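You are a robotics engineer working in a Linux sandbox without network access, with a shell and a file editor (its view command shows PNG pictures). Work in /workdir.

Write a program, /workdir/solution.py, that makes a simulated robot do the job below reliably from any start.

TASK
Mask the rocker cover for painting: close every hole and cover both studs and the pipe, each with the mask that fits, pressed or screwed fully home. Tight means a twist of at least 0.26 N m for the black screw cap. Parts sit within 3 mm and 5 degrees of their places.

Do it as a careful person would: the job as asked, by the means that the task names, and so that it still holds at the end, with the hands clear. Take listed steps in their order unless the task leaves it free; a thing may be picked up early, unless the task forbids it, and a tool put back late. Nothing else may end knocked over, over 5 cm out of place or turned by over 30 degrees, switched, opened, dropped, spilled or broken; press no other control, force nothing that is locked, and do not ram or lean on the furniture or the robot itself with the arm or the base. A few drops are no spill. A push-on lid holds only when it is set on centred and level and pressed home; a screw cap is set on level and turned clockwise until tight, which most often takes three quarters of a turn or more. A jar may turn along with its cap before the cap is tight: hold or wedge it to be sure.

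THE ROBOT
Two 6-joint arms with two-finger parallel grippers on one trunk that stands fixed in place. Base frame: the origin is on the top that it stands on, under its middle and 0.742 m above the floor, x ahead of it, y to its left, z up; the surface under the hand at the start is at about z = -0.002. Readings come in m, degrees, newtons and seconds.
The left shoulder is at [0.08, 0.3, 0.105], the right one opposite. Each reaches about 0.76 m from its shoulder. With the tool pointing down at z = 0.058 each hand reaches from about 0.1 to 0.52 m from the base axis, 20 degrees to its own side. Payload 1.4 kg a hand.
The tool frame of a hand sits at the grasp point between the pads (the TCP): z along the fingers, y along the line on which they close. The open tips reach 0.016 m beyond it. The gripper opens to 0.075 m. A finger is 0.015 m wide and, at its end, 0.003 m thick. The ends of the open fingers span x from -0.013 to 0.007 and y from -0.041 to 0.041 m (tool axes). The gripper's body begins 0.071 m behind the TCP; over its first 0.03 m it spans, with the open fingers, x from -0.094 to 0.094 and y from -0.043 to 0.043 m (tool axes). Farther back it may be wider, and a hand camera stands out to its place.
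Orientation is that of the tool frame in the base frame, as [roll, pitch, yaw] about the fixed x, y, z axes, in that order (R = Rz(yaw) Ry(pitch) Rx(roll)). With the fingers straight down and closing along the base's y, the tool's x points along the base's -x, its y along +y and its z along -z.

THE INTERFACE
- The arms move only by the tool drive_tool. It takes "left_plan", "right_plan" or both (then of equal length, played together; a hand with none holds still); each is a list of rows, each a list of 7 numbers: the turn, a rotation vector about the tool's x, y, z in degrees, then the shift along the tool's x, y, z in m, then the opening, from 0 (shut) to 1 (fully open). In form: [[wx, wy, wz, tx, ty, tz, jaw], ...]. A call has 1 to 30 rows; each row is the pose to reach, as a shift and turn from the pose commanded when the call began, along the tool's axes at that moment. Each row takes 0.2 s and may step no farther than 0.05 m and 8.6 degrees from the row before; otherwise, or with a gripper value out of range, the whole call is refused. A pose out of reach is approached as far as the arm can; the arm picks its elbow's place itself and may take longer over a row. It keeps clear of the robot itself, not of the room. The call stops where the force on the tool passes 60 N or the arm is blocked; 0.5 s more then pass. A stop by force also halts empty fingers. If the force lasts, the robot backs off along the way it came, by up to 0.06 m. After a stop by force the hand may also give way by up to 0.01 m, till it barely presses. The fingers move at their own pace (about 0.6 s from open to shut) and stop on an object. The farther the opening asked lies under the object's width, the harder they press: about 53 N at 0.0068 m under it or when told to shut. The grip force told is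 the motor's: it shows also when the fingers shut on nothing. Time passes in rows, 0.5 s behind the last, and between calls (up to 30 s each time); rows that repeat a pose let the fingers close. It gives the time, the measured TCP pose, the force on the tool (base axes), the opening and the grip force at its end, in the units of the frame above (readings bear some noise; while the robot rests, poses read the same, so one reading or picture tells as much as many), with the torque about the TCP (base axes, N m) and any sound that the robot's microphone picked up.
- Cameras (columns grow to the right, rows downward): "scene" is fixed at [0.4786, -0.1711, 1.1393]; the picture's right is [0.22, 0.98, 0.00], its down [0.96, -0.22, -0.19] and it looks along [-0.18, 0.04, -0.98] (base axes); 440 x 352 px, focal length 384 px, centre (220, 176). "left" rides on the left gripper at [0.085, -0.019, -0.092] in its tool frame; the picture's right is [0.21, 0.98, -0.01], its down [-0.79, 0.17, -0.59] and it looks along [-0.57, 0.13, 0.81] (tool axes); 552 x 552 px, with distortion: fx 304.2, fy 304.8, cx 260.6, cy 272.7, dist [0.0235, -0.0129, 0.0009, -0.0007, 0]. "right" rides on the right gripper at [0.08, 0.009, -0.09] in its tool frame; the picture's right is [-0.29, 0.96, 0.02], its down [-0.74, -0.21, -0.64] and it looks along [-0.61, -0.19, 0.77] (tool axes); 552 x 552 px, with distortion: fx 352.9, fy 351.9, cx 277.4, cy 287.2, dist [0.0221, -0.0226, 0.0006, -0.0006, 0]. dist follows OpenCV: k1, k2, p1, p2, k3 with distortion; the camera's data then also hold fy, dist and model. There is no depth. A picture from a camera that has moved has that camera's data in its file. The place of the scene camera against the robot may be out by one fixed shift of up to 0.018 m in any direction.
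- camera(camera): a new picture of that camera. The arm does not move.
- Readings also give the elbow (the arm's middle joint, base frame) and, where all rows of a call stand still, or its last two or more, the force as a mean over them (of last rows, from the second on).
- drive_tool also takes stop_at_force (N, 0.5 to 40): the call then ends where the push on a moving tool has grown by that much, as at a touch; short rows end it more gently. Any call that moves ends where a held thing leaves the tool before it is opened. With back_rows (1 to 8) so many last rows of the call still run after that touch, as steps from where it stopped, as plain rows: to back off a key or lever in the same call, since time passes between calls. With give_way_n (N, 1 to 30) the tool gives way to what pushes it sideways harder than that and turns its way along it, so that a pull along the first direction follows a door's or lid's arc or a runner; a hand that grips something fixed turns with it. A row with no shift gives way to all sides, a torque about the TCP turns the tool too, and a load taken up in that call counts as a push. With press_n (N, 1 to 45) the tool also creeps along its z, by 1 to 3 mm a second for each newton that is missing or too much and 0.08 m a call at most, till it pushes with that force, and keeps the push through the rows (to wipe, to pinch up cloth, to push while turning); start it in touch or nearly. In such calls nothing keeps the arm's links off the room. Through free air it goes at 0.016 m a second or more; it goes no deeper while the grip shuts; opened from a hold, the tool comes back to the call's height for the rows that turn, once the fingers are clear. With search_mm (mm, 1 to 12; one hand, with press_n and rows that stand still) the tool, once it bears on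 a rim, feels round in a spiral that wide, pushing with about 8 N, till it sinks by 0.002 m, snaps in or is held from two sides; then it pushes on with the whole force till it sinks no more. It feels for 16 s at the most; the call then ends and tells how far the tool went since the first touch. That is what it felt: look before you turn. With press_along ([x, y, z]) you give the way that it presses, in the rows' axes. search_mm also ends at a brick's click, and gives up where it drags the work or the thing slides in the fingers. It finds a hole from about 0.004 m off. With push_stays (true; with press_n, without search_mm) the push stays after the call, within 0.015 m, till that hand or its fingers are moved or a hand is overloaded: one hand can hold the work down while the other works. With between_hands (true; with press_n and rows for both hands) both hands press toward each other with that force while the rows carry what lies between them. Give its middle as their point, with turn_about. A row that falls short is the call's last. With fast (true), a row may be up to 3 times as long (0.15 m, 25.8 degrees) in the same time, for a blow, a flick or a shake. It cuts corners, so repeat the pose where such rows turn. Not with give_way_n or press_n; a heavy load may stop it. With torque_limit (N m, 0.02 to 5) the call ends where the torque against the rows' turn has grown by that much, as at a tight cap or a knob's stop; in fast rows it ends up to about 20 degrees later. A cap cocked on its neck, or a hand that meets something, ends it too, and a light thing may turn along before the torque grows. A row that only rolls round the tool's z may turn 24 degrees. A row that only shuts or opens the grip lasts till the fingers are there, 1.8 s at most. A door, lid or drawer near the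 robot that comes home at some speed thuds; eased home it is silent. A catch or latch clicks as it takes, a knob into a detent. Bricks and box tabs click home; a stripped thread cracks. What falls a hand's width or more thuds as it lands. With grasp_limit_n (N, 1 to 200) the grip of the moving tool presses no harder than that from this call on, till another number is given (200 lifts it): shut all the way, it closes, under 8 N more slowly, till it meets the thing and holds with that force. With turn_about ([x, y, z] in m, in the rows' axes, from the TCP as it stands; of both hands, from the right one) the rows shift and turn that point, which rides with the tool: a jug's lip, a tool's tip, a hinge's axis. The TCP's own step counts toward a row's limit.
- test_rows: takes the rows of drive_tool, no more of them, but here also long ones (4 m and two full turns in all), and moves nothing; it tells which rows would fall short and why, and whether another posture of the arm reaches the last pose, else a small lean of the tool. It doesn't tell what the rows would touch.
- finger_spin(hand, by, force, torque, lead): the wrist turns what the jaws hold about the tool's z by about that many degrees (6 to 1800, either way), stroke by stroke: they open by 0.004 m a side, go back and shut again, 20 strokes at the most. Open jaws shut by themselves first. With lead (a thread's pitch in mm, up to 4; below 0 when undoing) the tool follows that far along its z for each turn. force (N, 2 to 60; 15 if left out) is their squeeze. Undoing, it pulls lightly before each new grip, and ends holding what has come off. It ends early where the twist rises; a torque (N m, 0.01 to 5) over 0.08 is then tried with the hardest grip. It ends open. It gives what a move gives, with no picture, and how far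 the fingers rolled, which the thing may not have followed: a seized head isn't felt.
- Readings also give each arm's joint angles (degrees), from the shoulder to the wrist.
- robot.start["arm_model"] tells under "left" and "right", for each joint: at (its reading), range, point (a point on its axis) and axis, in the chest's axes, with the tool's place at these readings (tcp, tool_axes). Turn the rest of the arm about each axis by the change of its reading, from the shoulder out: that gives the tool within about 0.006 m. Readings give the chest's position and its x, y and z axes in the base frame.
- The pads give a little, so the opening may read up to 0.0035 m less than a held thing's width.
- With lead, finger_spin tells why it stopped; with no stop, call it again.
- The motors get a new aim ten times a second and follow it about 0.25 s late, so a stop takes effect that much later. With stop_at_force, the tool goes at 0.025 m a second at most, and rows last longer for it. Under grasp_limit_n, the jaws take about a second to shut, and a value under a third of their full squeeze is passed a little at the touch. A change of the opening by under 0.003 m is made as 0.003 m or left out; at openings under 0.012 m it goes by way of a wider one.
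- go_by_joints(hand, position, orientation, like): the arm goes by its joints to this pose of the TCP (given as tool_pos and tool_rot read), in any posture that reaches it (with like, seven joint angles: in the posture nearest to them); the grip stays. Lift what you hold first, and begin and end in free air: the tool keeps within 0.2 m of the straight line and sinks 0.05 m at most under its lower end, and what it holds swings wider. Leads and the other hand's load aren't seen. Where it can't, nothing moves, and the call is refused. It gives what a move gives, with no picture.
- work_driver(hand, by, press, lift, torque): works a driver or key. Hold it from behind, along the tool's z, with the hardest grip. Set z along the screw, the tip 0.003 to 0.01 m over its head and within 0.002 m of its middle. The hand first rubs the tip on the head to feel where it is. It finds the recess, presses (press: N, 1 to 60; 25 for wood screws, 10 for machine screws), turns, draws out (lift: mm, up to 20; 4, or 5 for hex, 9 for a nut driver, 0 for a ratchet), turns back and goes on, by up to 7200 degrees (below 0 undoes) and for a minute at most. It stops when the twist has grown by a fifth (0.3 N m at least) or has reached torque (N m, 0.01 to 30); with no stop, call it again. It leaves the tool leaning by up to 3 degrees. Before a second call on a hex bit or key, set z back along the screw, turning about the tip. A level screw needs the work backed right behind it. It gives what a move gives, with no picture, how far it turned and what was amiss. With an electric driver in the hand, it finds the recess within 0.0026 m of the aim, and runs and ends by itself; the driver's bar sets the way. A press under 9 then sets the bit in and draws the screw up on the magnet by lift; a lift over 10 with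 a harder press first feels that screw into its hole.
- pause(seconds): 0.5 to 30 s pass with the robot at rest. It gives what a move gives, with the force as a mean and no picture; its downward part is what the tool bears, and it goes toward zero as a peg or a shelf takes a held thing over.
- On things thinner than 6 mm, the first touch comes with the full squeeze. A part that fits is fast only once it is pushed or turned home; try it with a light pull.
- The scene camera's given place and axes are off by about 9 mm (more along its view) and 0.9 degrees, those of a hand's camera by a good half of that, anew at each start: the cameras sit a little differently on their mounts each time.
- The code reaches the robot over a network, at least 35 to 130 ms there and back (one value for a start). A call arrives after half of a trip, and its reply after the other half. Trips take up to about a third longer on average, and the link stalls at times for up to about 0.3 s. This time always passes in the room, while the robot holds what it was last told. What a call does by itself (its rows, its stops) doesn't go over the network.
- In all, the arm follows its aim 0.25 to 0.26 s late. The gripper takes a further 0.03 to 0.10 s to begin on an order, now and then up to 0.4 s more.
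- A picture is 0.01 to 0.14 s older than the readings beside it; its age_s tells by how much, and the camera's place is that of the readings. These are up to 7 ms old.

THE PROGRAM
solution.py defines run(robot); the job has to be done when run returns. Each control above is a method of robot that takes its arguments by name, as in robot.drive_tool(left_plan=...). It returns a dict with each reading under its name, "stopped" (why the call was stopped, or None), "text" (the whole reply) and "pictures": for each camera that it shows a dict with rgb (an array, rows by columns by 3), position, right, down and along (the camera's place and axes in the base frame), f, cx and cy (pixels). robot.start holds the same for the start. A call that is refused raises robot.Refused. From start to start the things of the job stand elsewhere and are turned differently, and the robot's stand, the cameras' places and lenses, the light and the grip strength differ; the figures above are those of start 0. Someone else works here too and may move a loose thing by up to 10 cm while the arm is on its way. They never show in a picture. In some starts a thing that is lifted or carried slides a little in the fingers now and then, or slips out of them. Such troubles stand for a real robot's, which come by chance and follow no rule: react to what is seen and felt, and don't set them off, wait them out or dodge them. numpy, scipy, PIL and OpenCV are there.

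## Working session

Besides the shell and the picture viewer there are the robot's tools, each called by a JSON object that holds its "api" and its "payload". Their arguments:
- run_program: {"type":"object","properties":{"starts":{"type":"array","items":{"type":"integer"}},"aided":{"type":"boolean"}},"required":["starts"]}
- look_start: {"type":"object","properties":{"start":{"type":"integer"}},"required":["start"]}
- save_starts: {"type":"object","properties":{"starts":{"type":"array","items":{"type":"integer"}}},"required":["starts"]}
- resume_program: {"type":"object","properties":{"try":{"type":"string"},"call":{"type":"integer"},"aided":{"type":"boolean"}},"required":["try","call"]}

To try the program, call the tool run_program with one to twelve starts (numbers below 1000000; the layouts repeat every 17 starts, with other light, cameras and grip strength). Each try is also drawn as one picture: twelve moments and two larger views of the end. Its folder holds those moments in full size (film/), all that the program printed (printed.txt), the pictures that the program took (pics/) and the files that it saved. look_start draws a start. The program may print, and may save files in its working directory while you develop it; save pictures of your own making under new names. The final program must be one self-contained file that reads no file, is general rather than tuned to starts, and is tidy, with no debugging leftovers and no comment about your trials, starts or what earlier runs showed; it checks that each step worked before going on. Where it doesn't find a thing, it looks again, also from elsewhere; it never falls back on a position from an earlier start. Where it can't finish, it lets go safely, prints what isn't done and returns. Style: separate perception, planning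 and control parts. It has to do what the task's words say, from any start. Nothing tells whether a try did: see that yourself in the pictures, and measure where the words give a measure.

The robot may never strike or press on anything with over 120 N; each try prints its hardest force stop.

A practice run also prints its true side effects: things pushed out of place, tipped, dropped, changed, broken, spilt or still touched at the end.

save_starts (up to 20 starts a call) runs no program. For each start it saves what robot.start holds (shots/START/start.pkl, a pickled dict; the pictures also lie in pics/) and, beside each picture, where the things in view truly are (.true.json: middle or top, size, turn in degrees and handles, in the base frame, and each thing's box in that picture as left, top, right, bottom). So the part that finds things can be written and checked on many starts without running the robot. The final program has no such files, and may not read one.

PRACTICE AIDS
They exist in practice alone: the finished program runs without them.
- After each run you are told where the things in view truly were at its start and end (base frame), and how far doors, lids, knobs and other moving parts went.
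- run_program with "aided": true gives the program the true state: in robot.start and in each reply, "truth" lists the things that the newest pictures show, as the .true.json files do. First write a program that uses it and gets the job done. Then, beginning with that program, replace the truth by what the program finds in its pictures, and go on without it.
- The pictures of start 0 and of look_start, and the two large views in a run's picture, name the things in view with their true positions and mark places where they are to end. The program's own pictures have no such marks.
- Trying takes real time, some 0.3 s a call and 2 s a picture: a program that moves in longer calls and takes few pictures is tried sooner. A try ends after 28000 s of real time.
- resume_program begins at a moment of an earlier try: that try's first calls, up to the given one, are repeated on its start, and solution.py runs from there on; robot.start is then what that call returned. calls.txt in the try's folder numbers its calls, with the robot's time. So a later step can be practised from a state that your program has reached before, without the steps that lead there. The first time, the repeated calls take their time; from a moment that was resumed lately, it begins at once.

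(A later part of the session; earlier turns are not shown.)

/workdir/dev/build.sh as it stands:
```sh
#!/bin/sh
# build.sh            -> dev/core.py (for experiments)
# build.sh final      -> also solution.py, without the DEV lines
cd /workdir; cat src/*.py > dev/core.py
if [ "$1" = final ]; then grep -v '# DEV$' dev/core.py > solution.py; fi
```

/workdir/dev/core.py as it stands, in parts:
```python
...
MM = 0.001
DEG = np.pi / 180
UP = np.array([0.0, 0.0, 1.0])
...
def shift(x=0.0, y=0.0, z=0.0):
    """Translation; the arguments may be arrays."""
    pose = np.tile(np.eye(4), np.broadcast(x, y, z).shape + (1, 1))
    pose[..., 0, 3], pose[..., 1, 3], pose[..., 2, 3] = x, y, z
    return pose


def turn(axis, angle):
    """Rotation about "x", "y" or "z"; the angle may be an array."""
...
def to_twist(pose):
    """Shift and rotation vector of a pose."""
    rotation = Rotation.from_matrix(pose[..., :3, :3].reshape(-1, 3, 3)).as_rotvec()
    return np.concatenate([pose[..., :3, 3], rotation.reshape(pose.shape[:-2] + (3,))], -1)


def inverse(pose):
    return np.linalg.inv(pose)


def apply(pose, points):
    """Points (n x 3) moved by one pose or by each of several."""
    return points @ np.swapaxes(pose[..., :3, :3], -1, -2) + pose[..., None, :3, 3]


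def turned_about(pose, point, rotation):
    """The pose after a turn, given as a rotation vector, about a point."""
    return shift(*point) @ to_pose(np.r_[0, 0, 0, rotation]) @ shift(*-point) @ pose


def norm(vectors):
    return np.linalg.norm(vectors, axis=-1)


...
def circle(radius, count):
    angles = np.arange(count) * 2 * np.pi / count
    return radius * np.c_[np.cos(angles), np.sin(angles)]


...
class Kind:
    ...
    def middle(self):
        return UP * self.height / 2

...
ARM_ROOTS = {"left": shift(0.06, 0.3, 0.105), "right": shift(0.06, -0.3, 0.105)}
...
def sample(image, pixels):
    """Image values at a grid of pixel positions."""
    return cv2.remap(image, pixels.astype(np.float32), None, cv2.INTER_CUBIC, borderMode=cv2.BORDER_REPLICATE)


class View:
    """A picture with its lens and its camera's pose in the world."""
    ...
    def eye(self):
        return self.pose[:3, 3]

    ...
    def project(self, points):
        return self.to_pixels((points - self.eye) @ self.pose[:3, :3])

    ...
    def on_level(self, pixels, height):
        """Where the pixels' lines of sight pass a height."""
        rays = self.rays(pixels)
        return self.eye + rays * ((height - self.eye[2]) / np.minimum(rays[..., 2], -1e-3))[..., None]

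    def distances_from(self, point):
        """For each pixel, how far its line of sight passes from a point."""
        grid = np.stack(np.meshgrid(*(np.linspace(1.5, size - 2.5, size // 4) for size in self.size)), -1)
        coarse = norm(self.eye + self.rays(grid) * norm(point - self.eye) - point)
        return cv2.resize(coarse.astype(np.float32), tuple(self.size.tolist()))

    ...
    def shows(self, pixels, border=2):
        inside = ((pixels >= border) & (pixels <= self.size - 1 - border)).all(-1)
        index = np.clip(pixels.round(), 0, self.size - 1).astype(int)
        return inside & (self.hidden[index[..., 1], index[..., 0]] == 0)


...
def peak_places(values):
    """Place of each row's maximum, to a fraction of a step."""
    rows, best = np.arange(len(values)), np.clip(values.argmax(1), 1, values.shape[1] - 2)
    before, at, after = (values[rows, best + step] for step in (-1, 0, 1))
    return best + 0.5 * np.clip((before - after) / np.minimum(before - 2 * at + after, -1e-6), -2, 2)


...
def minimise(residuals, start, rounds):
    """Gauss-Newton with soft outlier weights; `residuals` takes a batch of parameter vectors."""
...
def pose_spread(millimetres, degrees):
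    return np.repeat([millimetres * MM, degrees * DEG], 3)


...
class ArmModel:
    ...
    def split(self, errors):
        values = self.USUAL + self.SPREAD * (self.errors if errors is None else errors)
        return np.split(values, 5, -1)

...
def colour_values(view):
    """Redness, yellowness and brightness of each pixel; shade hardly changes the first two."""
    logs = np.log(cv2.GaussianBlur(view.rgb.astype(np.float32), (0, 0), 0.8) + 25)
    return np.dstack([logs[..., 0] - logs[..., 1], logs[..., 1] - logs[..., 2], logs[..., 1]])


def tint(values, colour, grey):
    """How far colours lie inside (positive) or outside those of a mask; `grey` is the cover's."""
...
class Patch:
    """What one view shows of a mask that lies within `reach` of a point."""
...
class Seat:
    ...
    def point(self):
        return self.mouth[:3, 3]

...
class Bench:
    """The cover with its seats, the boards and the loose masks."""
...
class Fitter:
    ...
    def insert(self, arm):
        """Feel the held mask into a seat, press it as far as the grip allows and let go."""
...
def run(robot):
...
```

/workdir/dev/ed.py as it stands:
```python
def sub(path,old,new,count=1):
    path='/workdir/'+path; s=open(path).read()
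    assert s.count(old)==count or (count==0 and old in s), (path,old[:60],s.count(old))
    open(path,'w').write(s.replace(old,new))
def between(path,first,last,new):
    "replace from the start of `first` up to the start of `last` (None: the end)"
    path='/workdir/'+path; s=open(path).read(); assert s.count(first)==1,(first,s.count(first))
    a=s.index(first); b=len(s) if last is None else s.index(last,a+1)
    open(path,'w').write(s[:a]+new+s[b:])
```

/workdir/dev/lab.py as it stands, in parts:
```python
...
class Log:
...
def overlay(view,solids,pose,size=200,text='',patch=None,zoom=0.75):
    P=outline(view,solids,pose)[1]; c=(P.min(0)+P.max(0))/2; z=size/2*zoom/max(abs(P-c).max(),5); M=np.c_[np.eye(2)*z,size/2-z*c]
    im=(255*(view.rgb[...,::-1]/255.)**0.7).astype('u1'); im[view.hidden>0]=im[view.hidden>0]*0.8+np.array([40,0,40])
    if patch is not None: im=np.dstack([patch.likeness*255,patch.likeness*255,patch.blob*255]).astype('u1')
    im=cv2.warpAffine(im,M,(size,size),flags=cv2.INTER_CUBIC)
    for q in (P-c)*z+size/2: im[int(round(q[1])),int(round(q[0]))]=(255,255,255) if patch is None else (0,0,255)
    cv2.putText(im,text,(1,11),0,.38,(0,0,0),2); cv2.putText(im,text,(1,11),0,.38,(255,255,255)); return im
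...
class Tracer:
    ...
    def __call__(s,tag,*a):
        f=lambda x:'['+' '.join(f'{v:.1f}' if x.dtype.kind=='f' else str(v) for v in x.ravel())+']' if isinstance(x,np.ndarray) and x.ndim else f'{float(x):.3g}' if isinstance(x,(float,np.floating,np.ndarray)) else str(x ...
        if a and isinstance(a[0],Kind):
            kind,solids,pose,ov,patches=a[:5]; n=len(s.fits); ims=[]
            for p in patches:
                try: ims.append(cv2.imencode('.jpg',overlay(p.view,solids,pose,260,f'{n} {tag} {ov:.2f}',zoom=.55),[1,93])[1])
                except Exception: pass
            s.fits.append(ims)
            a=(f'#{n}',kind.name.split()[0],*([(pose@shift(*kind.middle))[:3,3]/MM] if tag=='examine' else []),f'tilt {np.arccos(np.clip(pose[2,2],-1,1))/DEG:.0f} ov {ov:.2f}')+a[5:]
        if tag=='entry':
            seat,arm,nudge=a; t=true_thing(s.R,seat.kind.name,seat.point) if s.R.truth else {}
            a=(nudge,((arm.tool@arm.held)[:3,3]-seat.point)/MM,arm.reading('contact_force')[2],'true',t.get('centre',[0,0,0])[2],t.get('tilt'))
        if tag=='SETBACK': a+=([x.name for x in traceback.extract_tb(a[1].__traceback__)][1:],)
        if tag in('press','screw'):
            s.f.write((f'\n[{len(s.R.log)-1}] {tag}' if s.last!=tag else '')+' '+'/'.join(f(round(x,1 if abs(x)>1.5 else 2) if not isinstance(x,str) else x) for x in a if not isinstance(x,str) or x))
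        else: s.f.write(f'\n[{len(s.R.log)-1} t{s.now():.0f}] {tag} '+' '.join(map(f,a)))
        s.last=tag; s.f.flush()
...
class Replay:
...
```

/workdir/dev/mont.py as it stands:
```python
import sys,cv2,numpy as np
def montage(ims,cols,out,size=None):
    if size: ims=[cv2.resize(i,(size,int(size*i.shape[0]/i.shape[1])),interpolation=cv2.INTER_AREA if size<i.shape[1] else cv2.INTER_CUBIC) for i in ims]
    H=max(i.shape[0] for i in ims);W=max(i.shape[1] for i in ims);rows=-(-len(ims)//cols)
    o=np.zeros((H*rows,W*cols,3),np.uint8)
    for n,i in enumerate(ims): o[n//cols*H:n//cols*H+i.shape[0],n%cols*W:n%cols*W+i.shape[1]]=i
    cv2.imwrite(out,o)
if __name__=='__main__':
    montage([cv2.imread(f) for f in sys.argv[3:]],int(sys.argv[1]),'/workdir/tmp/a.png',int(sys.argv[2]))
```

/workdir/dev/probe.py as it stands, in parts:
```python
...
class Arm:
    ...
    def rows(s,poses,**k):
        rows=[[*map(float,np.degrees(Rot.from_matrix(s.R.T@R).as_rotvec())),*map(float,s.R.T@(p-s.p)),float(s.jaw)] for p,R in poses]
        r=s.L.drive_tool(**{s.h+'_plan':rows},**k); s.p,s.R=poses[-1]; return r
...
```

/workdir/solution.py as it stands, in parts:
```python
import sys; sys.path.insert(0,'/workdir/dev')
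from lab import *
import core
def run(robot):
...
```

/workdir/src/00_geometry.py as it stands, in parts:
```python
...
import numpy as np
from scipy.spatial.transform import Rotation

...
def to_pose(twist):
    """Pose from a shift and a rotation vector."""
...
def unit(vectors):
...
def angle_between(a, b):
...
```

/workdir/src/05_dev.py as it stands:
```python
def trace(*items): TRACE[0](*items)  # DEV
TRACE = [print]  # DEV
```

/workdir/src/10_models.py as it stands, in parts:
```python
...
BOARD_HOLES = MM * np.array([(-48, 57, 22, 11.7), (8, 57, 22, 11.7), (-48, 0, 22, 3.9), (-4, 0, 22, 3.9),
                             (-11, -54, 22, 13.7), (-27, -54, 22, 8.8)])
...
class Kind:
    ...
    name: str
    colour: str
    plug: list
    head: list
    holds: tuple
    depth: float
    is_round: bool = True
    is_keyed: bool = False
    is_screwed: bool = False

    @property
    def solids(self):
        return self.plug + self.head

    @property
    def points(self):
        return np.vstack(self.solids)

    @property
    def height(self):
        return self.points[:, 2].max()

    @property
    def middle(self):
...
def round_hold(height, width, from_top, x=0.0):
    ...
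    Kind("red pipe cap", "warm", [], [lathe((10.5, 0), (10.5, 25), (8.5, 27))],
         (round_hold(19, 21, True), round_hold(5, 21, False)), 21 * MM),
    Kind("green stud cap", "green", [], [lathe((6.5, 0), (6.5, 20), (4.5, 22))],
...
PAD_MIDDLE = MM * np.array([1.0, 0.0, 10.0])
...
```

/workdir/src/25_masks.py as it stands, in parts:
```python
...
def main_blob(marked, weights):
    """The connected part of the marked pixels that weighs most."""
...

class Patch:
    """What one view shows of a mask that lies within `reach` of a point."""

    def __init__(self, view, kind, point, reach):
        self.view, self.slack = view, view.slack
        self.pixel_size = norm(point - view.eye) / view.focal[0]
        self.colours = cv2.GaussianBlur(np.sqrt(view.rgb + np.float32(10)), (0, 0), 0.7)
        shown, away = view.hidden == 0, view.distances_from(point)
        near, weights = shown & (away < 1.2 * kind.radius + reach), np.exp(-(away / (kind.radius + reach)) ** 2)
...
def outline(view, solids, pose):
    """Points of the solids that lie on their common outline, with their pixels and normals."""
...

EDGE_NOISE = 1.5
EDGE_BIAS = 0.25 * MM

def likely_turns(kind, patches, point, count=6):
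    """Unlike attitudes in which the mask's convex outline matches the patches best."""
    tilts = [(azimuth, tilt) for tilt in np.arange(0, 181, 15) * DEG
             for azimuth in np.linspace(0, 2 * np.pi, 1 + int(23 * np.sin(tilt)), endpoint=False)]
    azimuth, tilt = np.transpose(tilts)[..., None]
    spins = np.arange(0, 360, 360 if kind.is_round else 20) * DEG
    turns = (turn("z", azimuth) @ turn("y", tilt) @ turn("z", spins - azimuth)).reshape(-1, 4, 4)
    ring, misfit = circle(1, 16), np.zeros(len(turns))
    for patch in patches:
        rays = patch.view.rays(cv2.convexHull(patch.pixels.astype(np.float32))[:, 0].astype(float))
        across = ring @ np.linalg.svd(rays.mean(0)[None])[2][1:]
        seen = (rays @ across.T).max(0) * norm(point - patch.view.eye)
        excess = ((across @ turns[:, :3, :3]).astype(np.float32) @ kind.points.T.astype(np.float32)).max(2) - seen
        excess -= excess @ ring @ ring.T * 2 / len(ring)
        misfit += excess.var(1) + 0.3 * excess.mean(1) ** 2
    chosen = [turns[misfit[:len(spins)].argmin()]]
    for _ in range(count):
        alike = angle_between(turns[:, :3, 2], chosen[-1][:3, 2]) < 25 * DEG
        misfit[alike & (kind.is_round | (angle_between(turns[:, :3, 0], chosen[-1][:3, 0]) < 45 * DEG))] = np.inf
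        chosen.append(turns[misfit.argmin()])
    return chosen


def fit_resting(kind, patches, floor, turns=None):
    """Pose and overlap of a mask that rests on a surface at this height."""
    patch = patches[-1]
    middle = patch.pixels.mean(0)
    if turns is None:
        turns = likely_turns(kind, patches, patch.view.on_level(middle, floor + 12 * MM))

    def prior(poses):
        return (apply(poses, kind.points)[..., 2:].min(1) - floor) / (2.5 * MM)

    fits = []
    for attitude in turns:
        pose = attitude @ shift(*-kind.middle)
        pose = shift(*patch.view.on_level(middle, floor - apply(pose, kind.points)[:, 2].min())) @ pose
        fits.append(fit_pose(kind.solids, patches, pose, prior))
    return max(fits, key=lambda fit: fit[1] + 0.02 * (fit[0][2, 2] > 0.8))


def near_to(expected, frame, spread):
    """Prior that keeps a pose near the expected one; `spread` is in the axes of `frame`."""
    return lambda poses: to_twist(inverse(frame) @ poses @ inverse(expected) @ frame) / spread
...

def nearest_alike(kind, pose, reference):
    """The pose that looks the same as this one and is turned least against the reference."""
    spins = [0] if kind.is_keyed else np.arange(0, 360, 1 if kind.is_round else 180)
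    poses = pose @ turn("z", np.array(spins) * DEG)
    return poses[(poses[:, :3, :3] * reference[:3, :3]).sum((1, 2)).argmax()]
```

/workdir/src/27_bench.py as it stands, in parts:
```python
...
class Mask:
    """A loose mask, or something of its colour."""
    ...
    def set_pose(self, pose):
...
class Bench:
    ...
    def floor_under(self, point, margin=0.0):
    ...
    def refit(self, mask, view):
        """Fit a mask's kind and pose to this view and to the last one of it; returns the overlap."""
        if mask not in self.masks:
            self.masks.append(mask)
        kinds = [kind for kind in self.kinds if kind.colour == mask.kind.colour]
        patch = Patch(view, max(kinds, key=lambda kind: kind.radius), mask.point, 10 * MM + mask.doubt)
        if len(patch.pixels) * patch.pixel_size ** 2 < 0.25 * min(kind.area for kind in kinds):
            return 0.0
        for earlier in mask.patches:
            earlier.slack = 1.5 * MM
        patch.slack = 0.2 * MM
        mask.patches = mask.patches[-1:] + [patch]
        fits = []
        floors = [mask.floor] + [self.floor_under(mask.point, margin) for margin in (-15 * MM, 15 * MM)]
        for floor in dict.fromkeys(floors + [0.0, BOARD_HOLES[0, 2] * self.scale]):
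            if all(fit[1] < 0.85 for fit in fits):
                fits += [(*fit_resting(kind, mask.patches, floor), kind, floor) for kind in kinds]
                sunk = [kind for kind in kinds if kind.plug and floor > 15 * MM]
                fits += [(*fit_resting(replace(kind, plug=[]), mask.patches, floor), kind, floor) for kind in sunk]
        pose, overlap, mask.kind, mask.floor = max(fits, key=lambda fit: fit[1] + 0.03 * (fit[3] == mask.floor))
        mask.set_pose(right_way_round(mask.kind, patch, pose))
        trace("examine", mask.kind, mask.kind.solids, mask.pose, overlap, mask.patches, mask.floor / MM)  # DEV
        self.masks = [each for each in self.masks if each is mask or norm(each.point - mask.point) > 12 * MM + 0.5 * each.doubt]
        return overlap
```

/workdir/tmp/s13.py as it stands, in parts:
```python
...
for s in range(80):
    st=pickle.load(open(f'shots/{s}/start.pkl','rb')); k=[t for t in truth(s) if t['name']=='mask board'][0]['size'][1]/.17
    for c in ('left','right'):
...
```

View /workdir/tmp/a.png

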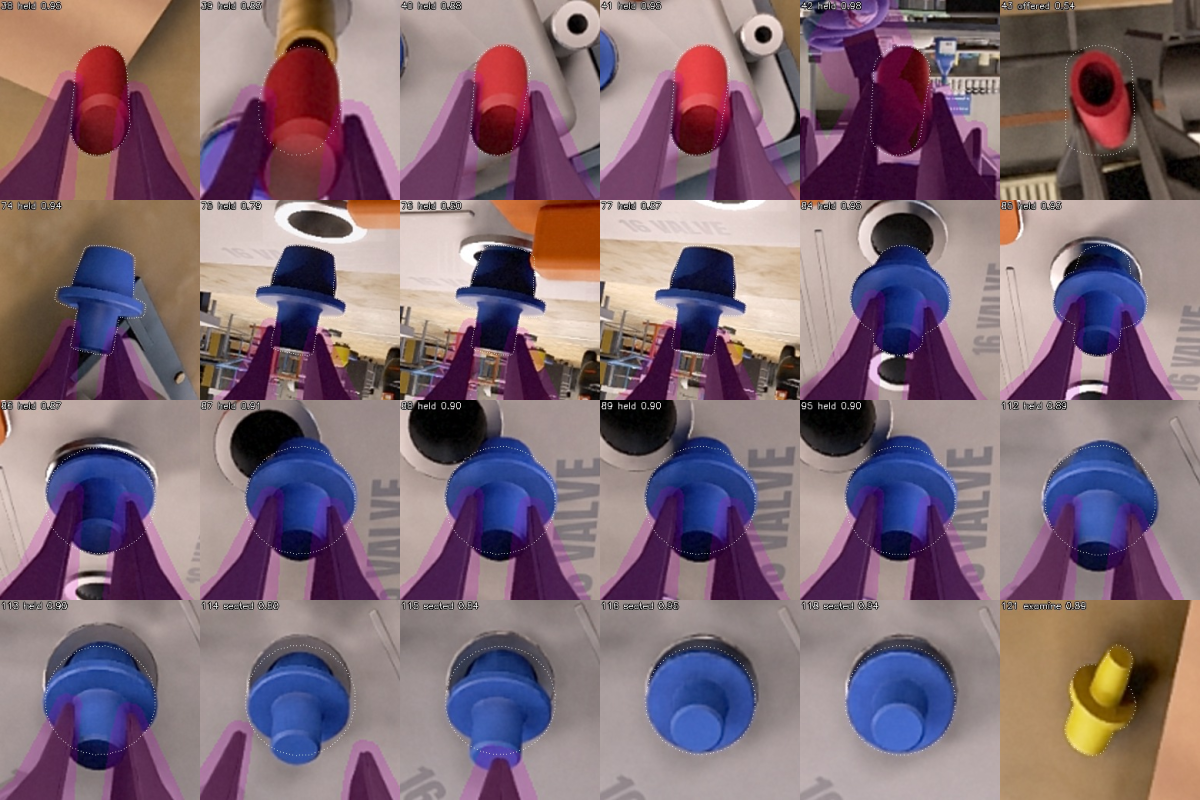

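```bash
cd /workdir && cp dev/core.py dev/core019.py && cat > dev/cases.py <<'E'
# records the inputs of every fit, with the truth, for offline tests
import sys,pickle,copy; sys.path.insert(0,'/workdir/dev')
import numpy as np, cv2, core
def pack_view(v):
    d=dict(vars(v)); d['rgb']=cv2.imencode('.png',v.rgb)[1]; d['hidden']=cv2.imencode('.png',v.hidden)[1]; return copy.deepcopy(d)
def unpack_view(d):
    v=core.View.__new__(core.View); vars(v).update(copy.deepcopy(d)); v.rgb=cv2.imdecode(d['rgb'],1); v.hidden=cv2.imdecode(d['hidden'],0); return v
def record(R,T):
    cases=[]; S={}
    init=core.Bench.__init__
    def init2(B,*a): init(B,*a); S['B']=B
    core.Bench.__init__=init2
    def add(tag,kind,view,**k):
        B=S['B']; cases.append(dict(tag=tag,n=len(T.fits),call=len(R.log)-1,kind=kind.name,scale=B.scale,cover=B.cover,view=pack_view(view),truth=R.truth,truth0=R.start.get('truth'),boards=copy.deepcopy(B.boards),stand=B.stand,**copy.deepcopy(k)))
    fh,fs,rf=core.fit_held,core.fit_seated,core.Bench.refit
    def fit_held(kind,view,*a,**k): add('held',kind,view,args=a,kw=k); return fh(kind,view,*a,**k)
    def fit_seated(kind,view,*a): add('seated',kind,view,args=a); return fs(kind,view,*a)
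    def refit(B,m,view): add('examine',m.kind,view,args=(m.point,m.floor,m.doubt,len(m.patches))); return rf(B,m,view)
    core.fit_held,core.fit_seated,core.Bench.refit=fit_held,fit_seated,refit
    return cases
def sift(R):
    note=core.Bench.note_masks; norm=core.norm
    def sifted(B,v):
        note(B,v); c=[t for t in R.start['truth'] if t['name']=='rocker cover'][0]; off=B.cover[:2,3]-c['centre'][:2]
        for m in B.masks:
            if not hasattr(m,'ok'): m.ok=any(t['name']==m.kind.name and norm(t['centre'][:2]+off-m.point[:2])<.03 for t in R.start['truth']+R.truth)
            if not m.failures: m.oddness=min(m.oddness,.4)
        B.masks=[m for m in B.masks if m.ok]
    core.Bench.note_masks=sifted
E
mkdir -p tmp/rp && cd tmp/rp && cat > r.py <<'E'
import sys; sys.path.insert(0,'/workdir/dev')
from lab import *
import core,cases
R=Log(Replay('019_start6')); T=Tracer(R); cases.sift(R); C=cases.record(R,T)
try: core.run(R)
except End as e: print('end',e)
pickle.dump(C,open('/workdir/runs/019_start6/cases.pkl','wb')); print(len(C)); print([t for t in C[85]['truth'] if 'blue' in t['name']][:2], [t for t in C[85]['truth0'] if 'cover' in t['name']])
E
time python r.py | tail -3 | cut -c1-1500; sed -n '322,338p' /workdir/runs/019_start6/calls.txt | cut -c1-150
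```

```text
Not done: the yellow bung at x = 0.24, y = -0.16 is not fitted.
212
[{'name': 'blue bung', 'centre': [0.318, -0.13, 0.051], 'size': [0.032, 0.032, 0.034], 'yaw': -131.0, 'tilt': 0, 'foot_top_z': [0.034, 0.069]}, {'name': 'blue bung', 'centre': [0.122, -0.22, 0.012], 'size': [0.032, 0.032, 0.034], 'yaw': -128.0, 'tilt': 0, 'foot_top_z': [-0.005, 0.029]}] [{'name': 'rocker cover', 'centre': [0.32, -0.012, 0.036], 'size': [0.384, 0.179, 0.069], 'yaw': 90.0, 'tilt': 0, 'foot_top_z': [0.002, 0.071]}]
322 351.8 s drive_tool
323 355.2 s drive_tool
324 359.4 s drive_tool
325 363.3 s drive_tool
326 367.1 s drive_tool
327 370.5 s drive_tool
328 373.9 s drive_tool
329 378.0 s drive_tool
330 382.0 s drive_tool
331 386.0 s drive_tool
332 387.6 s drive_tool
333 388.6 s drive_tool
334 390.3 s drive_tool
335 392.1 s drive_tool
336 392.2 s camera
337 392.6 s test_rows
338 396.0 s drive_tool
real	1m46.793s
user	1m49.830s
sys	0m2.537s
```

```bash
cd /workdir && cat > dev/caselib.py <<'E'
import sys; sys.path.insert(0,'/workdir/dev')
from lab import *
import core,cases,glob
def load(run):
    C=pickle.load(open(glob.glob('/workdir/runs/'+run.replace('_','_start')+'/cases.pkl')[0],'rb'))
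    for c in C: c['run']=run
    return C
_B={}
def bench(c):
    k=(c['run'])
    if k not in _B: _B[k]=Bench(c['cover'],c['scale'],list(ARM_ROOTS.values()))
    B=_B[k]; B.boards=c['boards']; B.stand=c['stand']; return B
def kind_of(c): return [k for k in bench(c).kinds if k.name==c['kind']][0]
def truth_of(c,near):
    t0=[t for t in c['truth0'] if t['name']=='rocker cover'][0]; z0=min(t['foot_top_z'][0] for t in c['truth0'] if t['name']=='mask board')
    W=c['cover']@inverse(shift(*t0['centre'][:2],z0)@turn('z',t0['yaw']*DEG))
    T=[(apply(W,np.array([t['centre']]))[0],t['tilt']) for t in c['truth'] if t['name']==c['kind']]
    return min(T,key=lambda t:norm(t[0]-near),default=(np.full(3,np.nan),np.nan))
def point_of(c):
    k=kind_of(c); a=c['args']
    return apply(a[0]@a[1],k.middle[None])[0] if c['tag']=='held' else apply(a[0],k.middle[None])[0] if c['tag']=='seated' else a[0]
def crop(im,v,p,size=170,r=.03):
    c=v.project(p[None])[0]; z=size/2/(r/norm(p-v.eye)*v.focal[0]); return cv2.warpAffine(im,np.c_[np.eye(2)*z,size/2-z*c],(size,size),flags=cv2.INTER_CUBIC)
E
cat > tmp/v.py <<'E'
import sys; sys.path.insert(0,'/workdir/dev')
from caselib import *
C={c['n']:c for c in load(sys.argv[1])}; rows=[[],[],[]]
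for n in map(int,sys.argv[2:]):
    c=C[n]; v=cases.unpack_view(c['view']); k=kind_of(c); p=point_of(c); P=Patch(v,k,p,6*MM)
    s=tint(colour_values(v),k.colour,v.grey)
    rows[0].append(crop(v.rgb[...,::-1].copy(),v,p)); rows[1].append(crop(cv2.applyColorMap(np.clip(128+s*128,0,255).astype('u1'),cv2.COLORMAP_JET),v,p)); rows[2].append(crop(np.dstack([P.likeness*255,P.likeness*255*(1-.4*v.hidden),P.blob*255]).astype('u1'),v,p))
cv2.imwrite('/workdir/tmp/a.png',np.vstack([np.hstack(r) for r in rows]))
E
python tmp/v.py 019_6 39 67 76 163 161 123 3 158
```

```text
(no output)
```

View /workdir/tmp/a.png

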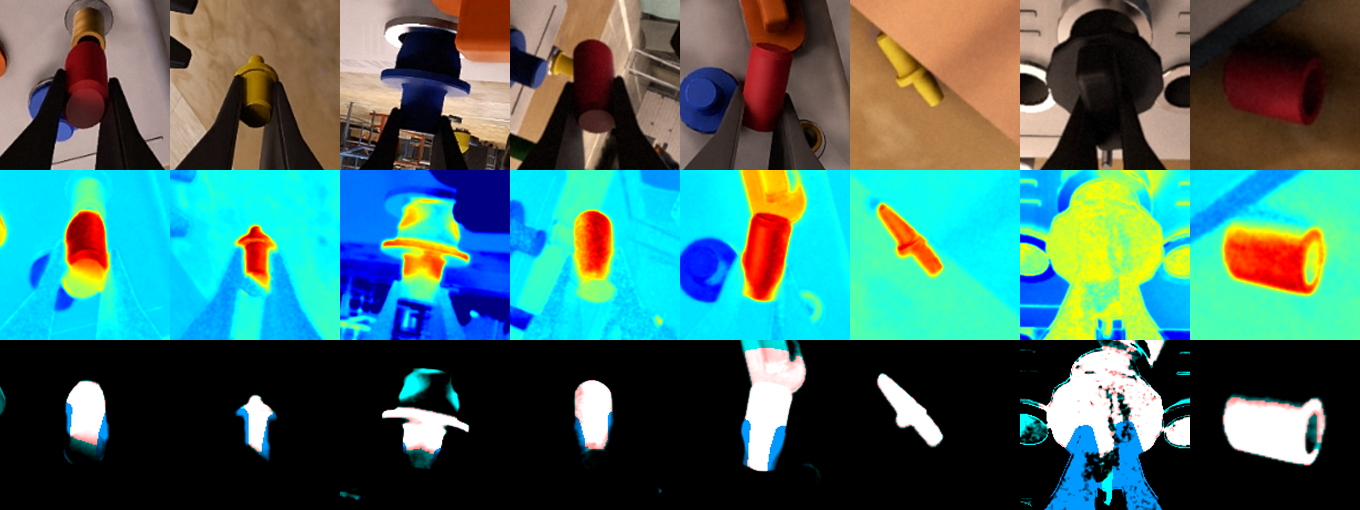

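```bash
cd /workdir && cat > tmp/e.py <<'E'
import sys; sys.path.insert(0,'/workdir/dev')
from ed import *
sub('src/00_geometry.py','from scipy.spatial.transform import Rotation','from scipy.spatial import ConvexHull\nfrom scipy.spatial.transform import Rotation')
between('src/25_masks.py','class Patch:','EDGE_NOISE = 1.5','''def ramp(values, middle, width):
    return np.clip(0.5 + (values - middle) / width, 0, 1)


class Shape:
    """Convex solids as a camera sees them. The `unsure` ones may be hidden in a hole."""

    def __init__(self, solids, unsure=(), lines=()):
        self.solids, self.unsure = list(solids), list(unsure)
        self.planes, segments = [], [np.stack([line, np.roll(line, 1, 0)], 1) for line in lines]
        for solid in self.solids:
            hull = ConvexHull(solid)
            normals = hull.equations[:, :3]
            self.planes.append(np.unique(hull.equations.round(6), axis=0))
            is_sharp = angle_between(normals[:, None], normals[hull.neighbors]) > 25 * DEG
            face, corner = np.nonzero(is_sharp & (hull.neighbors > np.arange(len(normals))[:, None]))
            segments.append(solid[hull.simplices[face[:, None], (corner[:, None] + [1, 2]) % 3]])
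        self.creases = np.vstack(segments)

    def is_visible(self, points, eye):
        visible = np.ones(len(points), bool)
        for planes in self.planes:
            outside, slope = points @ planes[:, :3].T + planes[:, 3] + 0.1 * MM, (eye - points) @ planes[:, :3].T
            crossing = -outside / (slope + 1e-12)
            visible &= np.where(slope < 0, crossing, 0).max(1) > np.where(slope < 0, 1, crossing).min(1)
        return visible

    def edges(self, view, pose):
        """Points on the visible edges, their pixels and normals, and which are on the outline."""
        hulls, segments = [], []
        for solid in self.solids + self.unsure:
            pixels = view.project(apply(pose, solid))
            order = cv2.convexHull(pixels.astype(np.float32), returnPoints=False)[:, 0]
            hulls.append((pixels[order], unit(pixels[np.roll(order, -1)] - pixels[order])[:, ::-1] * [1, -1]))
            segments.append(solid[np.c_[order, np.roll(order, -1)]])
        segments[len(self.solids):] = [self.creases]
        owners = np.repeat([*range(len(self.solids)), -1], [len(group) for group in segments])
        segments = np.vstack(segments)
        spans = np.diff(view.project(apply(pose, segments)), axis=1)[:, 0]
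        run = np.r_[0, np.cumsum(norm(spans) + 1e-6)]
        index, share = np.divmod(np.interp(np.arange(0, run[-1], max(EDGE_STEP, run[-1] / 900)), run, np.arange(len(run))), 1)
        index = index.astype(int)
        points = segments[index, 0] + share[:, None] * (segments[index, 1] - segments[index, 0])
        pixels, normals, owners = view.project(apply(pose, points)), unit(spans[index])[:, ::-1] * [1, -1], owners[index]
        beyond = np.array([((pixels[:, None] - corners) * sides).sum(2).max(1) for corners, sides in hulls])
        is_own = owners == np.arange(len(hulls))[:, None]
        is_outer = (is_own | (beyond > 1)).all(0) & (owners >= 0)
        is_inner = (beyond < -1).any(0) & (is_own | (np.abs(beyond) > 0.5)).all(0)
        is_inner[is_inner] = self.is_visible(points[is_inner], apply(inverse(pose), view.eye[None]))
        return [values[is_outer | is_inner] for values in (points, pixels, normals, is_outer)]


class Patch:
    """What one view shows of a mask that lies within `reach` of a point.

    Its likeness is 1 where the mask's colour shows, and 0.5 where shade or sheen may hide it."""

    def __init__(self, view, kind, point, reach):
        self.view, self.slack = view, view.slack
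        self.pixel_size = norm(point - view.eye) / view.focal[0]
        self.colours = cv2.GaussianBlur(np.sqrt(view.rgb + np.float32(10)), (0, 0), 0.7)
        shown, away, values = view.hidden == 0, view.distances_from(point), colour_values(view)
        near, weights = shown & (away < 1.2 * kind.radius + reach), np.exp(-(away / (kind.radius + reach)) ** 2)
        strength = tint(values, kind.colour, view.grey)
        core = np.argsort(np.where(near, -strength * weights, np.inf), axis=None)[:1 + int(0.2 * kind.area / self.pixel_size ** 2)]
        if kind.colour != "black":
            hue = unit(np.median(values.reshape(-1, 3)[core, :2], 0))
            strength -= 1.5 * np.maximum(np.abs(values[..., :2] @ [-hue[1], hue[0]]) - 0.15, 0) * (strength > 0) * np.minimum(2 * strength, 1)
        outer = np.median(strength[near]) if near.any() else 0.0
        contrast = strength.ravel()[core].mean() - outer
        level = max(outer + 0.5 * contrast, 0.0)
        self.blob = main_blob(near & (strength > level), weights)
        for _ in range(3):
            gap = cv2.distanceTransform((~self.blob).astype(np.uint8), cv2.DIST_L2, 3)
            around = shown & (gap > 3) & (gap < 12) & (strength < level)
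            if around.any():
                outer = np.percentile(strength[around], 70)
                contrast = np.percentile(strength[self.blob], 80) - outer
                level = outer + 0.4 * contrast
                self.blob = main_blob(near & (strength > level), weights)
        contrast = max(contrast, 0.05)
        is_faint = ramp(strength, max(outer + 0.15 * contrast, min(level, 0.0)), 0.15 * contrast)
        is_dark = 1 - ramp(self.colours.max(2), 7.0, 1.0)
        self.likeness = np.maximum(ramp(strength, level, 0.5 * contrast), 0.5 * np.maximum(is_faint, is_dark)).astype(np.float32)
        self.pixels = np.argwhere(self.blob)[:, ::-1].astype(float)

    def profiles(self, pixels, normals, reach):
        """Steps along the normals, and at each the change of colour and the fall in likeness."""
        steps = np.arange(-reach - 2, reach + 2.1, 0.5)
        lines = pixels[:, None] + normals[:, None] * steps[:, None]
        colours, likeness = sample(self.colours, lines), np.clip(sample(self.likeness, lines), 0, 1)
        shown = self.view.shows(lines)
        counts = shown[:, :-8] & shown[:, 8:] & (np.maximum(likeness[:, :-8], likeness[:, 8:]) > 0.25)
        return steps[4:-4], norm(colours[:, 5:-3] - colours[:, 3:-5]) * counts, (likeness[:, :-8] - likeness[:, 8:]) * counts

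    def crossings(self, pixels, normals, is_outer, reach):
        """Where the mask's edges cross these normals, and how sure each crossing is."""
        steps, change, fall = self.profiles(pixels, normals, reach)
        outer = np.clip(fall / 0.45, 0, 1) ** 2 * (1 - 0.5 * (steps / reach) ** 2)
        inner = (np.abs(fall) < 0.7) * np.exp(-0.5 * (steps / min(reach / 2, 2.5)) ** 2)
        merit = change * np.where(is_outer[:, None], outer, inner)
        best = np.arange(len(merit)), merit.argmax(1)
        peak = change * (np.abs(steps - steps[best[1], None]) <= 1)
        places = np.where(is_outer, peak_places(merit), peak_places(peak))
        sharpness = ramp(change[best] - np.percentile(change, 30, axis=1), 0.3, 0.4) * inner[best]
        sureness = np.where(is_outer, np.clip(2 * fall[best] - 0.4, 0, 1), 0.7 * sharpness * (reach < 7))
        return pixels + normals * (steps[0] + 0.5 * places)[:, None], sureness * self.view.shows(pixels)

    def drawn(self, solids, pose, offset):
        canvas = np.zeros_like(self.view.hidden)
        for solid in solids:
            corners = np.clip(self.view.project(apply(pose, solid)) + offset, -5000, 5000)
            cv2.fillConvexPoly(canvas, cv2.convexHull((8 * corners).round().astype(np.int32)), 1, shift=3)
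        return (canvas > 0) & (self.view.hidden == 0)

    def agreement(self, shape, pose, offset):
        """How well the shape at this pose overlaps with what is seen, and how well its edges show."""
        drawn = self.drawn(shape.solids, pose, offset)
        missed = self.blob & ~drawn & ~self.drawn(shape.unsure, pose, offset)
        likeness = self.likeness[drawn]
        overlap = min(np.sum(likeness > 0.3), 2.5 * np.sum(likeness > 0.6)) / max(np.sum(drawn | missed), 1)
        _, pixels, normals, _ = shape.edges(self.view, pose)
        if not len(pixels):
            return 0.0, 0.0
        steps, change, _ = self.profiles(pixels + offset, normals, 3)
        peak = change[:, np.abs(steps) <= 1].max(1)
        support = (peak - change.min(1)) / (change.max(1) + 0.25) - 0.35
        return overlap, np.sum(support * self.view.shows(pixels + offset)) * EDGE_STEP / np.sqrt(len(self.pixels) + 100)


@dataclass
class Fit:
    pose: np.ndarray
    overlap: float
    merit: float


def fit_pose(shape, patches, pose, prior):
    """Fit the shape's edges to the patches. `prior` gives further residuals for a batch of poses.

    Each view may be out sideways by its slack, and its outline may lie a little in or out."""
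    centre = shift(*np.vstack(shape.solids).mean(0))
    offsets, stride = np.zeros((len(patches), 3)), pose_spread(4, 15)
    for reach in (12, 10, 8, 6, 4, 3, 3, 3):
        pairs = []
        for patch, offset in zip(patches, offsets):
            points, pixels, normals, is_outer = shape.edges(patch.view, pose)
            if len(points) < 5:
                return Fit(pose, 0.0, 0.0)
            pairs.append((points, normals, is_outer, *patch.crossings(pixels + offset[:2], normals, is_outer, reach)))

        def moved(batch):
            return pose @ centre @ to_pose(batch[..., :6] * stride) @ inverse(centre)

        def residuals(batch):
            poses, shifted = moved(batch), offsets + batch[:, 6:].reshape(len(batch), -1, 3)
            parts = [batch[:, :6], prior(poses)]
            for n, (patch, (points, normals, is_outer, edges, sureness)) in enumerate(zip(patches, pairs)):
                misses = ((patch.view.project(apply(poses, points)) + shifted[:, n, None, :2] - edges) * normals).sum(2)
                misses += shifted[:, n, 2:] * is_outer
                parts.append(misses * sureness / EDGE_NOISE / np.sqrt(1 + (3 * misses[0] / reach) ** 2))
                parts.append(shifted[:, n] * patch.pixel_size / [patch.slack, patch.slack, EDGE_BIAS])
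            return np.hstack(parts)

        step = minimise(residuals, np.zeros(6 + offsets.size), 2)
        pose, offsets = moved(step), offsets + step[6:].reshape(-1, 3)
    overlap, support = np.mean([patch.agreement(shape, pose, offset[:2]) for patch, offset in zip(patches, offsets)], 0)
    return Fit(pose, overlap, overlap + EDGE_WEIGHT * support)


EDGE_STEP = 2.0
EDGE_WEIGHT = 0.1
EDGE_NOISE = 1.5''')
E
cat dev/ed.py; grep -n "EDGE_NOISE = " src/25_masks.py
```

```text
def sub(path,old,new,count=1):
    path='/workdir/'+path; s=open(path).read()
    assert s.count(old)==count or (count==0 and old in s), (path,old[:60],s.count(old))
    open(path,'w').write(s.replace(old,new))
def between(path,first,last,new):
    "replace from the start of `first` up to the start of `last` (None: the end)"
    path='/workdir/'+path; s=open(path).read(); assert s.count(first)==1,(first,s.count(first))
    a=s.index(first); b=len(s) if last is None else s.index(last,a+1)
    open(path,'w').write(s[:a]+new+s[b:])
136:EDGE_NOISE = 1.5
```

```bash
cd /workdir && sed -i "s/^EDGE_NOISE = 1.5''')/''')/" tmp/e.py && cat >> tmp/e.py <<'E'
between('src/25_masks.py','def fit_resting(','def nearest_alike','''def shape_of(kind, is_sunk=False, squash=np.eye(4)):
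    """A mask's shape: a plug may be sunk in a hole, and a cap is hollow and may be squashed."""
    if kind.plug:
        return Shape(kind.head, kind.plug) if is_sunk else Shape(kind.solids)
    bore = np.c_[circle(BORE * kind.width / 2, 24), np.zeros(24)]
    return Shape([apply(squash, solid) for solid in kind.head], lines=[apply(squash, bore)])


BORE = 0.63


def end_merit(kind, patch, pose):
    """Whether the end of a cap that faces the camera is hollow or flat as it should be."""
    facing = unit(patch.view.eye - (pose @ shift(*kind.middle))[:3, 3]) @ pose[:3, 2]
    if kind.plug or abs(facing) < 0.3:
        return 0.0
    rings = [np.c_[circle(share * kind.width, 16), np.full(16, kind.height * (facing > 0))] for share in (0.1, 0.38)]
    inner, outer = np.median(sample(patch.colours, patch.view.project(apply(pose, np.array(rings)))).max(2), 1)
    return -np.sign(facing) * np.clip(0.95 - inner / outer, -0.03, 0.2)


def fit_resting(kind, patches, floor, is_sunk=False):
    """Fit a mask that rests on a surface at this height, or with its head on the rim of a hole in it."""
    shape, patch = shape_of(kind, is_sunk), patches[-1]
    middle, points = patch.pixels.mean(0), np.vstack(shape.solids)
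    centre = shift(z=(points[:, 2].min() + kind.height) / 2)

    def fit_from(pose):
        fit = fit_pose(shape, patches, pose, lambda poses: (apply(poses, points)[..., 2:].min(1) - floor) / (2.5 * MM))
        fit.merit += sum(end_merit(kind, each, fit.pose) for each in patches) + 0.02 * (fit.pose[2, 2] > 0.8)
        fit.merit -= is_sunk * (0.05 + (fit.pose[2, 2] < 0.6))
        return fit

    fits = []
    for attitude in likely_turns(points, kind.is_round, patches, patch.view.on_level(middle, floor + 12 * MM)):
        pose = attitude @ inverse(centre)
        fits.append(fit_from(shift(*patch.view.on_level(middle, floor - apply(pose, points)[:, 2].min())) @ pose))
    if not kind.plug:
        fits.append(fit_from(best_of(fits).pose @ centre @ turn("x", np.pi) @ inverse(centre)))
    trace("merits", np.array([(100 * fit.merit, np.arccos(fit.pose[2, 2]) / DEG) for fit in fits]).astype(int)) if VERBOSE else 0  # DEV
    return best_of(fits)


def best_of(fits):
    return max(fits, key=lambda fit: fit.merit)


def near_to(expected, frame, spread):
    """Prior that keeps a pose near the expected one; `spread` is in the axes of `frame`."""
    return lambda poses: to_twist(inverse(frame) @ poses @ inverse(expected) @ frame) / spread


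def held_shape(kind, held, opening, is_sunk=False):
    share = min((opening + 1 * MM) / kind.width, 1) if kind.is_soft else 1
    return shape_of(kind, is_sunk, inverse(held) @ np.diag([1, share, 1, 1]) @ held)


def fit_held(kind, view, tool, held, opening, is_pushed=False):
    """Fit a mask that was last known to sit at `held` in the tool frame.

    It seldom turns in the fingers, so a fit that has it turned must be clearly the better."""
    shape, pad, expected = held_shape(kind, held, opening, is_pushed), tool @ shift(*PAD_MIDDLE), tool @ held
    patch = Patch(view, kind, apply(expected, kind.middle[None])[0], 6 * MM)
    fits = [fit_pose(shape, [patch], expected, near_to(expected, pad, PUSHED if is_pushed else GRIPPED))]
    for angle in np.array([0, -18, 18] + [-36, 36, -60, 60] * int(fits[0].merit < 1.2)) * DEG:
        slipped = turned_about(expected, pad[:3, 3], pad[:3, 1] * angle)
        fits.append(fit_pose(shape, [patch], slipped, near_to(slipped, pad, SLIPPED)))
        fits[-1].merit -= 0.05 + 0.1 * angle_between(fits[-1].pose[:3, 2], expected[:3, 2])
    fit = best_of(fits)
    trace("merits", np.array([(100 * fit.merit, np.arccos(fit.pose[2, 2]) / DEG) for fit in fits]).astype(int)) if VERBOSE else 0  # DEV
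    trace("held", kind, shape, fit, [patch], near_to(expected, pad, pose_spread(1, 1))(fit.pose))  # DEV
    return fit


# How far a mask may have moved in the fingers, along and about the tool's axes.
GRIPPED = pose_spread(1, 1) * [1.2, 0.7, 1.2, 2, 2.5, 2]
PUSHED = pose_spread(1, 1) * [0.4, 0.4, 4, 1, 1.5, 1]
SLIPPED = pose_spread(1, 1) * [4, 0.7, 4, 2, 6, 2]


def fit_seated(kind, view, home):
    """Fit a mask that sits in its seat, whether it is down or not."""
    shape = shape_of(kind, True)
    patch = Patch(view, kind, apply(home, np.vstack(kind.head)).mean(0) + 4 * MM * UP, 8 * MM)
    prior = near_to(home, home @ shift(z=kind.depth), pose_spread(1, 1) * [0.2, 0.2, 8, 4, 4, 3])
    fit = best_of([fit_pose(shape, [patch], shift(z=share * kind.depth) @ home, prior) for share in (0.0, 0.5)])
    trace("seated", kind, shape, fit, [patch], (fit.pose - home)[:3, 3] / MM)  # DEV
    return fit


''')
between('src/25_masks.py','def likely_turns(','    tilts = [','''def likely_turns(points, is_round, patches, point, count=6):
    """Unlike attitudes in which the convex outline of a mask's points matches the patches best."""
''')
sub('src/25_masks.py','360 if kind.is_round else 20','360 if is_round else 20')
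sub('src/25_masks.py','@ kind.points.T.astype','@ points.T.astype')
sub('src/25_masks.py','(kind.is_round | (angle','(is_round | (angle')
sub('src/10_models.py','''    is_screwed: bool = False
''','''    is_screwed: bool = False
    is_soft: bool = False
''')
sub('src/10_models.py','''    @property
    def middle(self):''','''    @property
    def width(self):
        return 2 * norm(self.points[:, :2]).max()

    @property
    def middle(self):''')
sub('src/10_models.py','round_hold(5, 21, False)), 21 * MM),','round_hold(5, 21, False)), 21 * MM, is_soft=True),')
open('/workdir/src/05_dev.py','a').write('VERBOSE = []  # DEV\n')
between('src/27_bench.py','        fits = []\n        floors','        self.masks = [each for each','''        fits = []
        floors = [mask.floor] + [self.floor_under(mask.point, margin) for margin in (-15 * MM, 15 * MM)]
        for floor in dict.fromkeys(floors + [0.0, BOARD_HOLES[0, 2] * self.scale]):
            if floor in floors or all(fit.overlap < 0.88 for fit, _, _ in fits):
                fits += [(fit_resting(kind, mask.patches, floor), kind, floor) for kind in kinds]
                fits += [(fit_resting(kind, mask.patches, floor, True), kind, floor) for kind in kinds if kind.plug and floor > 15 * MM]
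        fit, mask.kind, mask.floor = max(fits, key=lambda entry: entry[0].merit + 0.03 * (entry[2] == mask.floor))
        mask.set_pose(fit.pose)
        trace("examine", mask.kind, shape_of(mask.kind), fit, mask.patches, mask.floor / MM)  # DEV
''')
sub('src/27_bench.py','''0.5 * each.doubt]
        return overlap''','''0.5 * each.doubt]
        return fit.overlap''')
sub('dev/lab.py','P=outline(view,solids,pose)[1];','P=solids.edges(view,pose)[1];')
sub('dev/lab.py','kind,solids,pose,ov,patches=a[:5];','kind,solids,fit,patches=a[:4]; pose,ov=fit.pose,fit.overlap;')
sub('dev/lab.py',"ov {ov:.2f}')+a[5:]","ov {ov:.2f}/{fit.merit:.2f}')+a[4:]")
E
python tmp/e.py && sh dev/build.sh && cat > dev/refit.py <<'E'
# refit.py RUN TAG[,TAG] [n ...] [-v] : fits again offline, prints errors against the truth; pictures of the listed ones
import sys; sys.path.insert(0,'/workdir/dev')
from caselib import *
args=[a for a in sys.argv[1:] if a[0]!='-']; only=list(map(int,args[2:])); last={}; ims=[]; E={}
if '-v' in sys.argv: VERBOSE.append(1)
def tr(tag,*a):
    if isinstance(a[0],Kind): last['a']=a
    else: print('   ',tag,*[x.ravel() if isinstance(x,np.ndarray) else x for x in a])
TRACE[0]=tr; t0=time.time()
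for run in args[0].split(','):
  C=load(run); m=None
  for i,c in enumerate(C):
    needed=c['tag']=='examine' and i+1<len(C) and C[i+1]['n'] in only and C[i+1]['tag']=='examine' and C[i+1]['args'][3]
    if c['tag'] not in args[1] or (only and c['n'] not in only and not needed): continue
    v=cases.unpack_view(c['view']); k=kind_of(c); a=c['args']; last.clear()
    if c['tag']=='held':
        pushed=len(a)>3 and (a[3] is True or np.ndim(a[3]) and a[3][2]>3*MM); held=a[1]
        fit_held(k,v,a[0],held,a[2],bool(pushed))
    elif c['tag']=='seated': fit_seated(k,v,*a)
    else:
        B=bench(c); m=Mask(k,a[0],a[1],a[2],0,patches=m.patches if m and a[3] else []); B.masks=[m]; B.refit(m,v)
    if not last: print(c['n'],'nothing'); continue
    k,shape,f,P=last['a'][:4]; p=apply(f.pose,k.middle[None])[0]; t,tilt=truth_of(c,p); mine=np.arccos(f.pose[2,2])/DEG; e=(p-t)/MM
    E.setdefault((c['tag'],k.name),[]).append([*e,mine-tilt,f.overlap,f.merit])
    if only or abs(mine-tilt)>6 or f.overlap<.8 or abs(e[2])>4: print(run,c['n'],c['tag'],k.name.split()[0],f'tilt {mine:.0f}/{tilt} ov {f.overlap:.2f}/{f.merit:.2f}',e.round(1))
    if c['n'] in only: ims.append(overlay(v,shape,f.pose,220,f"{c['n']} {f.overlap:.2f}/{f.merit:.2f}",zoom=.6,patch=P[-1] if '-p' in sys.argv else None))
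if not only:
    for k,e in E.items(): print(*k,len(e),'median',np.nanmedian(e,0).round(2),'mad',(1.5*np.nanmedian(abs(e-np.nanmedian(e,0)),0))[:4].round(1))
print('cpu',round(time.time()-t0))
if ims: ims+=[ims[0]*0]*(-len(ims)%6 if len(ims)>6 else 0); cv2.imwrite('/workdir/tmp/a.png',np.vstack([np.hstack(ims[i:i+6]) for i in range(0,len(ims),6)]))
E
python dev/refit.py 019_6 held,seated 2>&1 | tail -75
```

```text
Traceback (most recent call last):
  File "/workdir/dev/refit.py", line 18, in <module>
    fit_held(k,v,a[0],held,a[2],bool(pushed))
    ~~~~~~~~^^^^^^^^^^^^^^^^^^^^^^^^^^^^^^^^^
  File "/workdir/dev/core.py", line 999, in fit_held
    fits = [fit_pose(shape, [patch], expected, near_to(expected, pad, PUSHED if is_pushed else GRIPPED))]
            ~~~~~~~~^^^^^^^^^^^^^^^^^^^^^^^^^^^^^^^^^^^^^^^^^^^^^^^^^^^^^^^^^^^^^^^^^^^^^^^^^^^^^^^^^^^^
  File "/workdir/dev/core.py", line 883, in fit_pose
    points, pixels, normals, is_outer = shape.edges(patch.view, pose)
                                        ~~~~~~~~~~~^^^^^^^^^^^^^^^^^^
  File "/workdir/dev/core.py", line 779, in edges
    points = segments[index, 0] + share[:, None] * (segments[index, 1] - segments[index, 0])
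             ~~~~~~~~^^^^^^^^^^
IndexError: index 194 is out of bounds for axis 0 with size 194
```

```bash
cd /workdir && python - <<'E'
import sys; sys.path.insert(0,'/workdir/dev')
from ed import *
sub('src/25_masks.py','''        index, share = np.divmod(np.interp(np.arange(0, run[-1], max(EDGE_STEP, run[-1] / 900)), run, np.arange(len(run))), 1)
''','''        places = np.arange(0, run[-1] - 0.1, max(EDGE_STEP, run[-1] / 1500))
        index, share = np.divmod(np.interp(places, run, np.arange(len(run))), 1)
''')
E
sh dev/build.sh; python dev/refit.py 019_6 held,seated 2>&1 | tail -75
```

```text
019_6 3 held black tilt 1/3 ov 0.73/0.90 [ 0.6 -0.4  0. ]
019_6 4 held black tilt 1/2 ov 0.78/0.98 [ 1.3 -0.5 -0.3]
019_6 6 seated black tilt 3/0 ov 0.78/1.08 [ 1.6 -0.4 -0.6]
019_6 10 seated black tilt 2/0 ov 0.78/1.06 [ 1.3 -0.1 -0.3]
019_6 41 held red tilt 48/35 ov 0.95/1.04 [-0.8 -0.2 -7.3]
019_6 42 held red tilt 146/63 ov 0.97/1.04 [ 2.7 -9.5  1. ]
019_6 46 held green tilt 2/1 ov 0.75/0.78 [ 2.5  0.2 -0.3]
019_6 47 held green tilt 2/0 ov 0.75/0.79 [0.2 0.7 0.5]
019_6 86 held blue tilt 4/10 ov 0.96/1.21 [ 0.4 -0.4 -0.2]
019_6 112 held blue tilt 43/36 ov 0.98/1.07 [ 0.2 -1.2  1.1]
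019_6 114 seated blue tilt 4/32 ov 0.81/0.79 [-0.7 -4.4 11.7]
019_6 115 seated blue tilt 4/32 ov 0.87/0.98 [-0.9 -4.5  6.4]
019_6 137 held yellow tilt 75/68 ov 0.95/1.12 [ 1.7 -1.2 -0.6]
019_6 164 held red tilt 3/41 ov 0.94/1.02 [-2.   2.2 -3.6]
019_6 165 held red tilt 2/38 ov 0.97/1.06 [-2.4  2.7 -3.2]
019_6 180 held red tilt 3/32 ov 0.96/1.02 [-1.2  2.6 -2. ]
019_6 182 held red tilt 22/33 ov 0.99/1.03 [-1.3  0.7  2.8]
019_6 187 held red tilt 1/8 ov 0.97/1.10 [-1.8  1.1  2.2]
held black screw cap 4 median [ 1.73 -0.39 -1.17  0.21  0.8   1.01] mad [1.  0.1 1.5 2.9]
seated black screw cap 7 median [ 1.26 -0.09 -0.41  2.23  0.85  1.14] mad [0.5 0.1 0.3 0.8]
held blue bung 47 median [ 0.76 -0.26  0.51  0.71  0.97  1.07] mad [0.9 0.7 0.6 1.7]
seated blue bung 12 median [ 1.1  -1.51  0.06 -1.21  0.98  1.26] mad [0.8 1.3 3.6 1.9]
held orange sensor mask 3 median [-0.59  0.02  1.19  0.13  0.97  1.17] mad [0.6 0.6 0.3 1.2]
seated orange sensor mask 1 median [-0.65 -0.77  0.29  1.89  0.98  1.32] mad [0. 0. 0. 0.]
held red pipe cap 33 median [-0.75  0.22  0.71  0.26  0.97  1.04] mad [0.8 0.6 0.8 0.8]
held green stud cap 8 median [0.35 0.01 0.18 0.64 0.92 1.03] mad [0.5 0.8 0.4 0.4]
seated green stud cap 6 median [ 0.03 -0.06  0.27  0.48  0.92  1.21] mad [0.7 0.4 0.5 0.5]
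held yellow bung 11 median [ 0.95 -0.65 -0.08  0.59  0.95  1.12] mad [1.2 0.8 0.7 1.1]
seated yellow bung 2 median [ 0.11  0.21 -0.74  0.94  0.96  1.21] mad [1.8 0.7 1.1 0.9]
seated red pipe cap 3 median [ 0.29 -0.41  0.87  0.71  0.97  1.28] mad [0.  0.  0.3 0.2]
cpu 37
```

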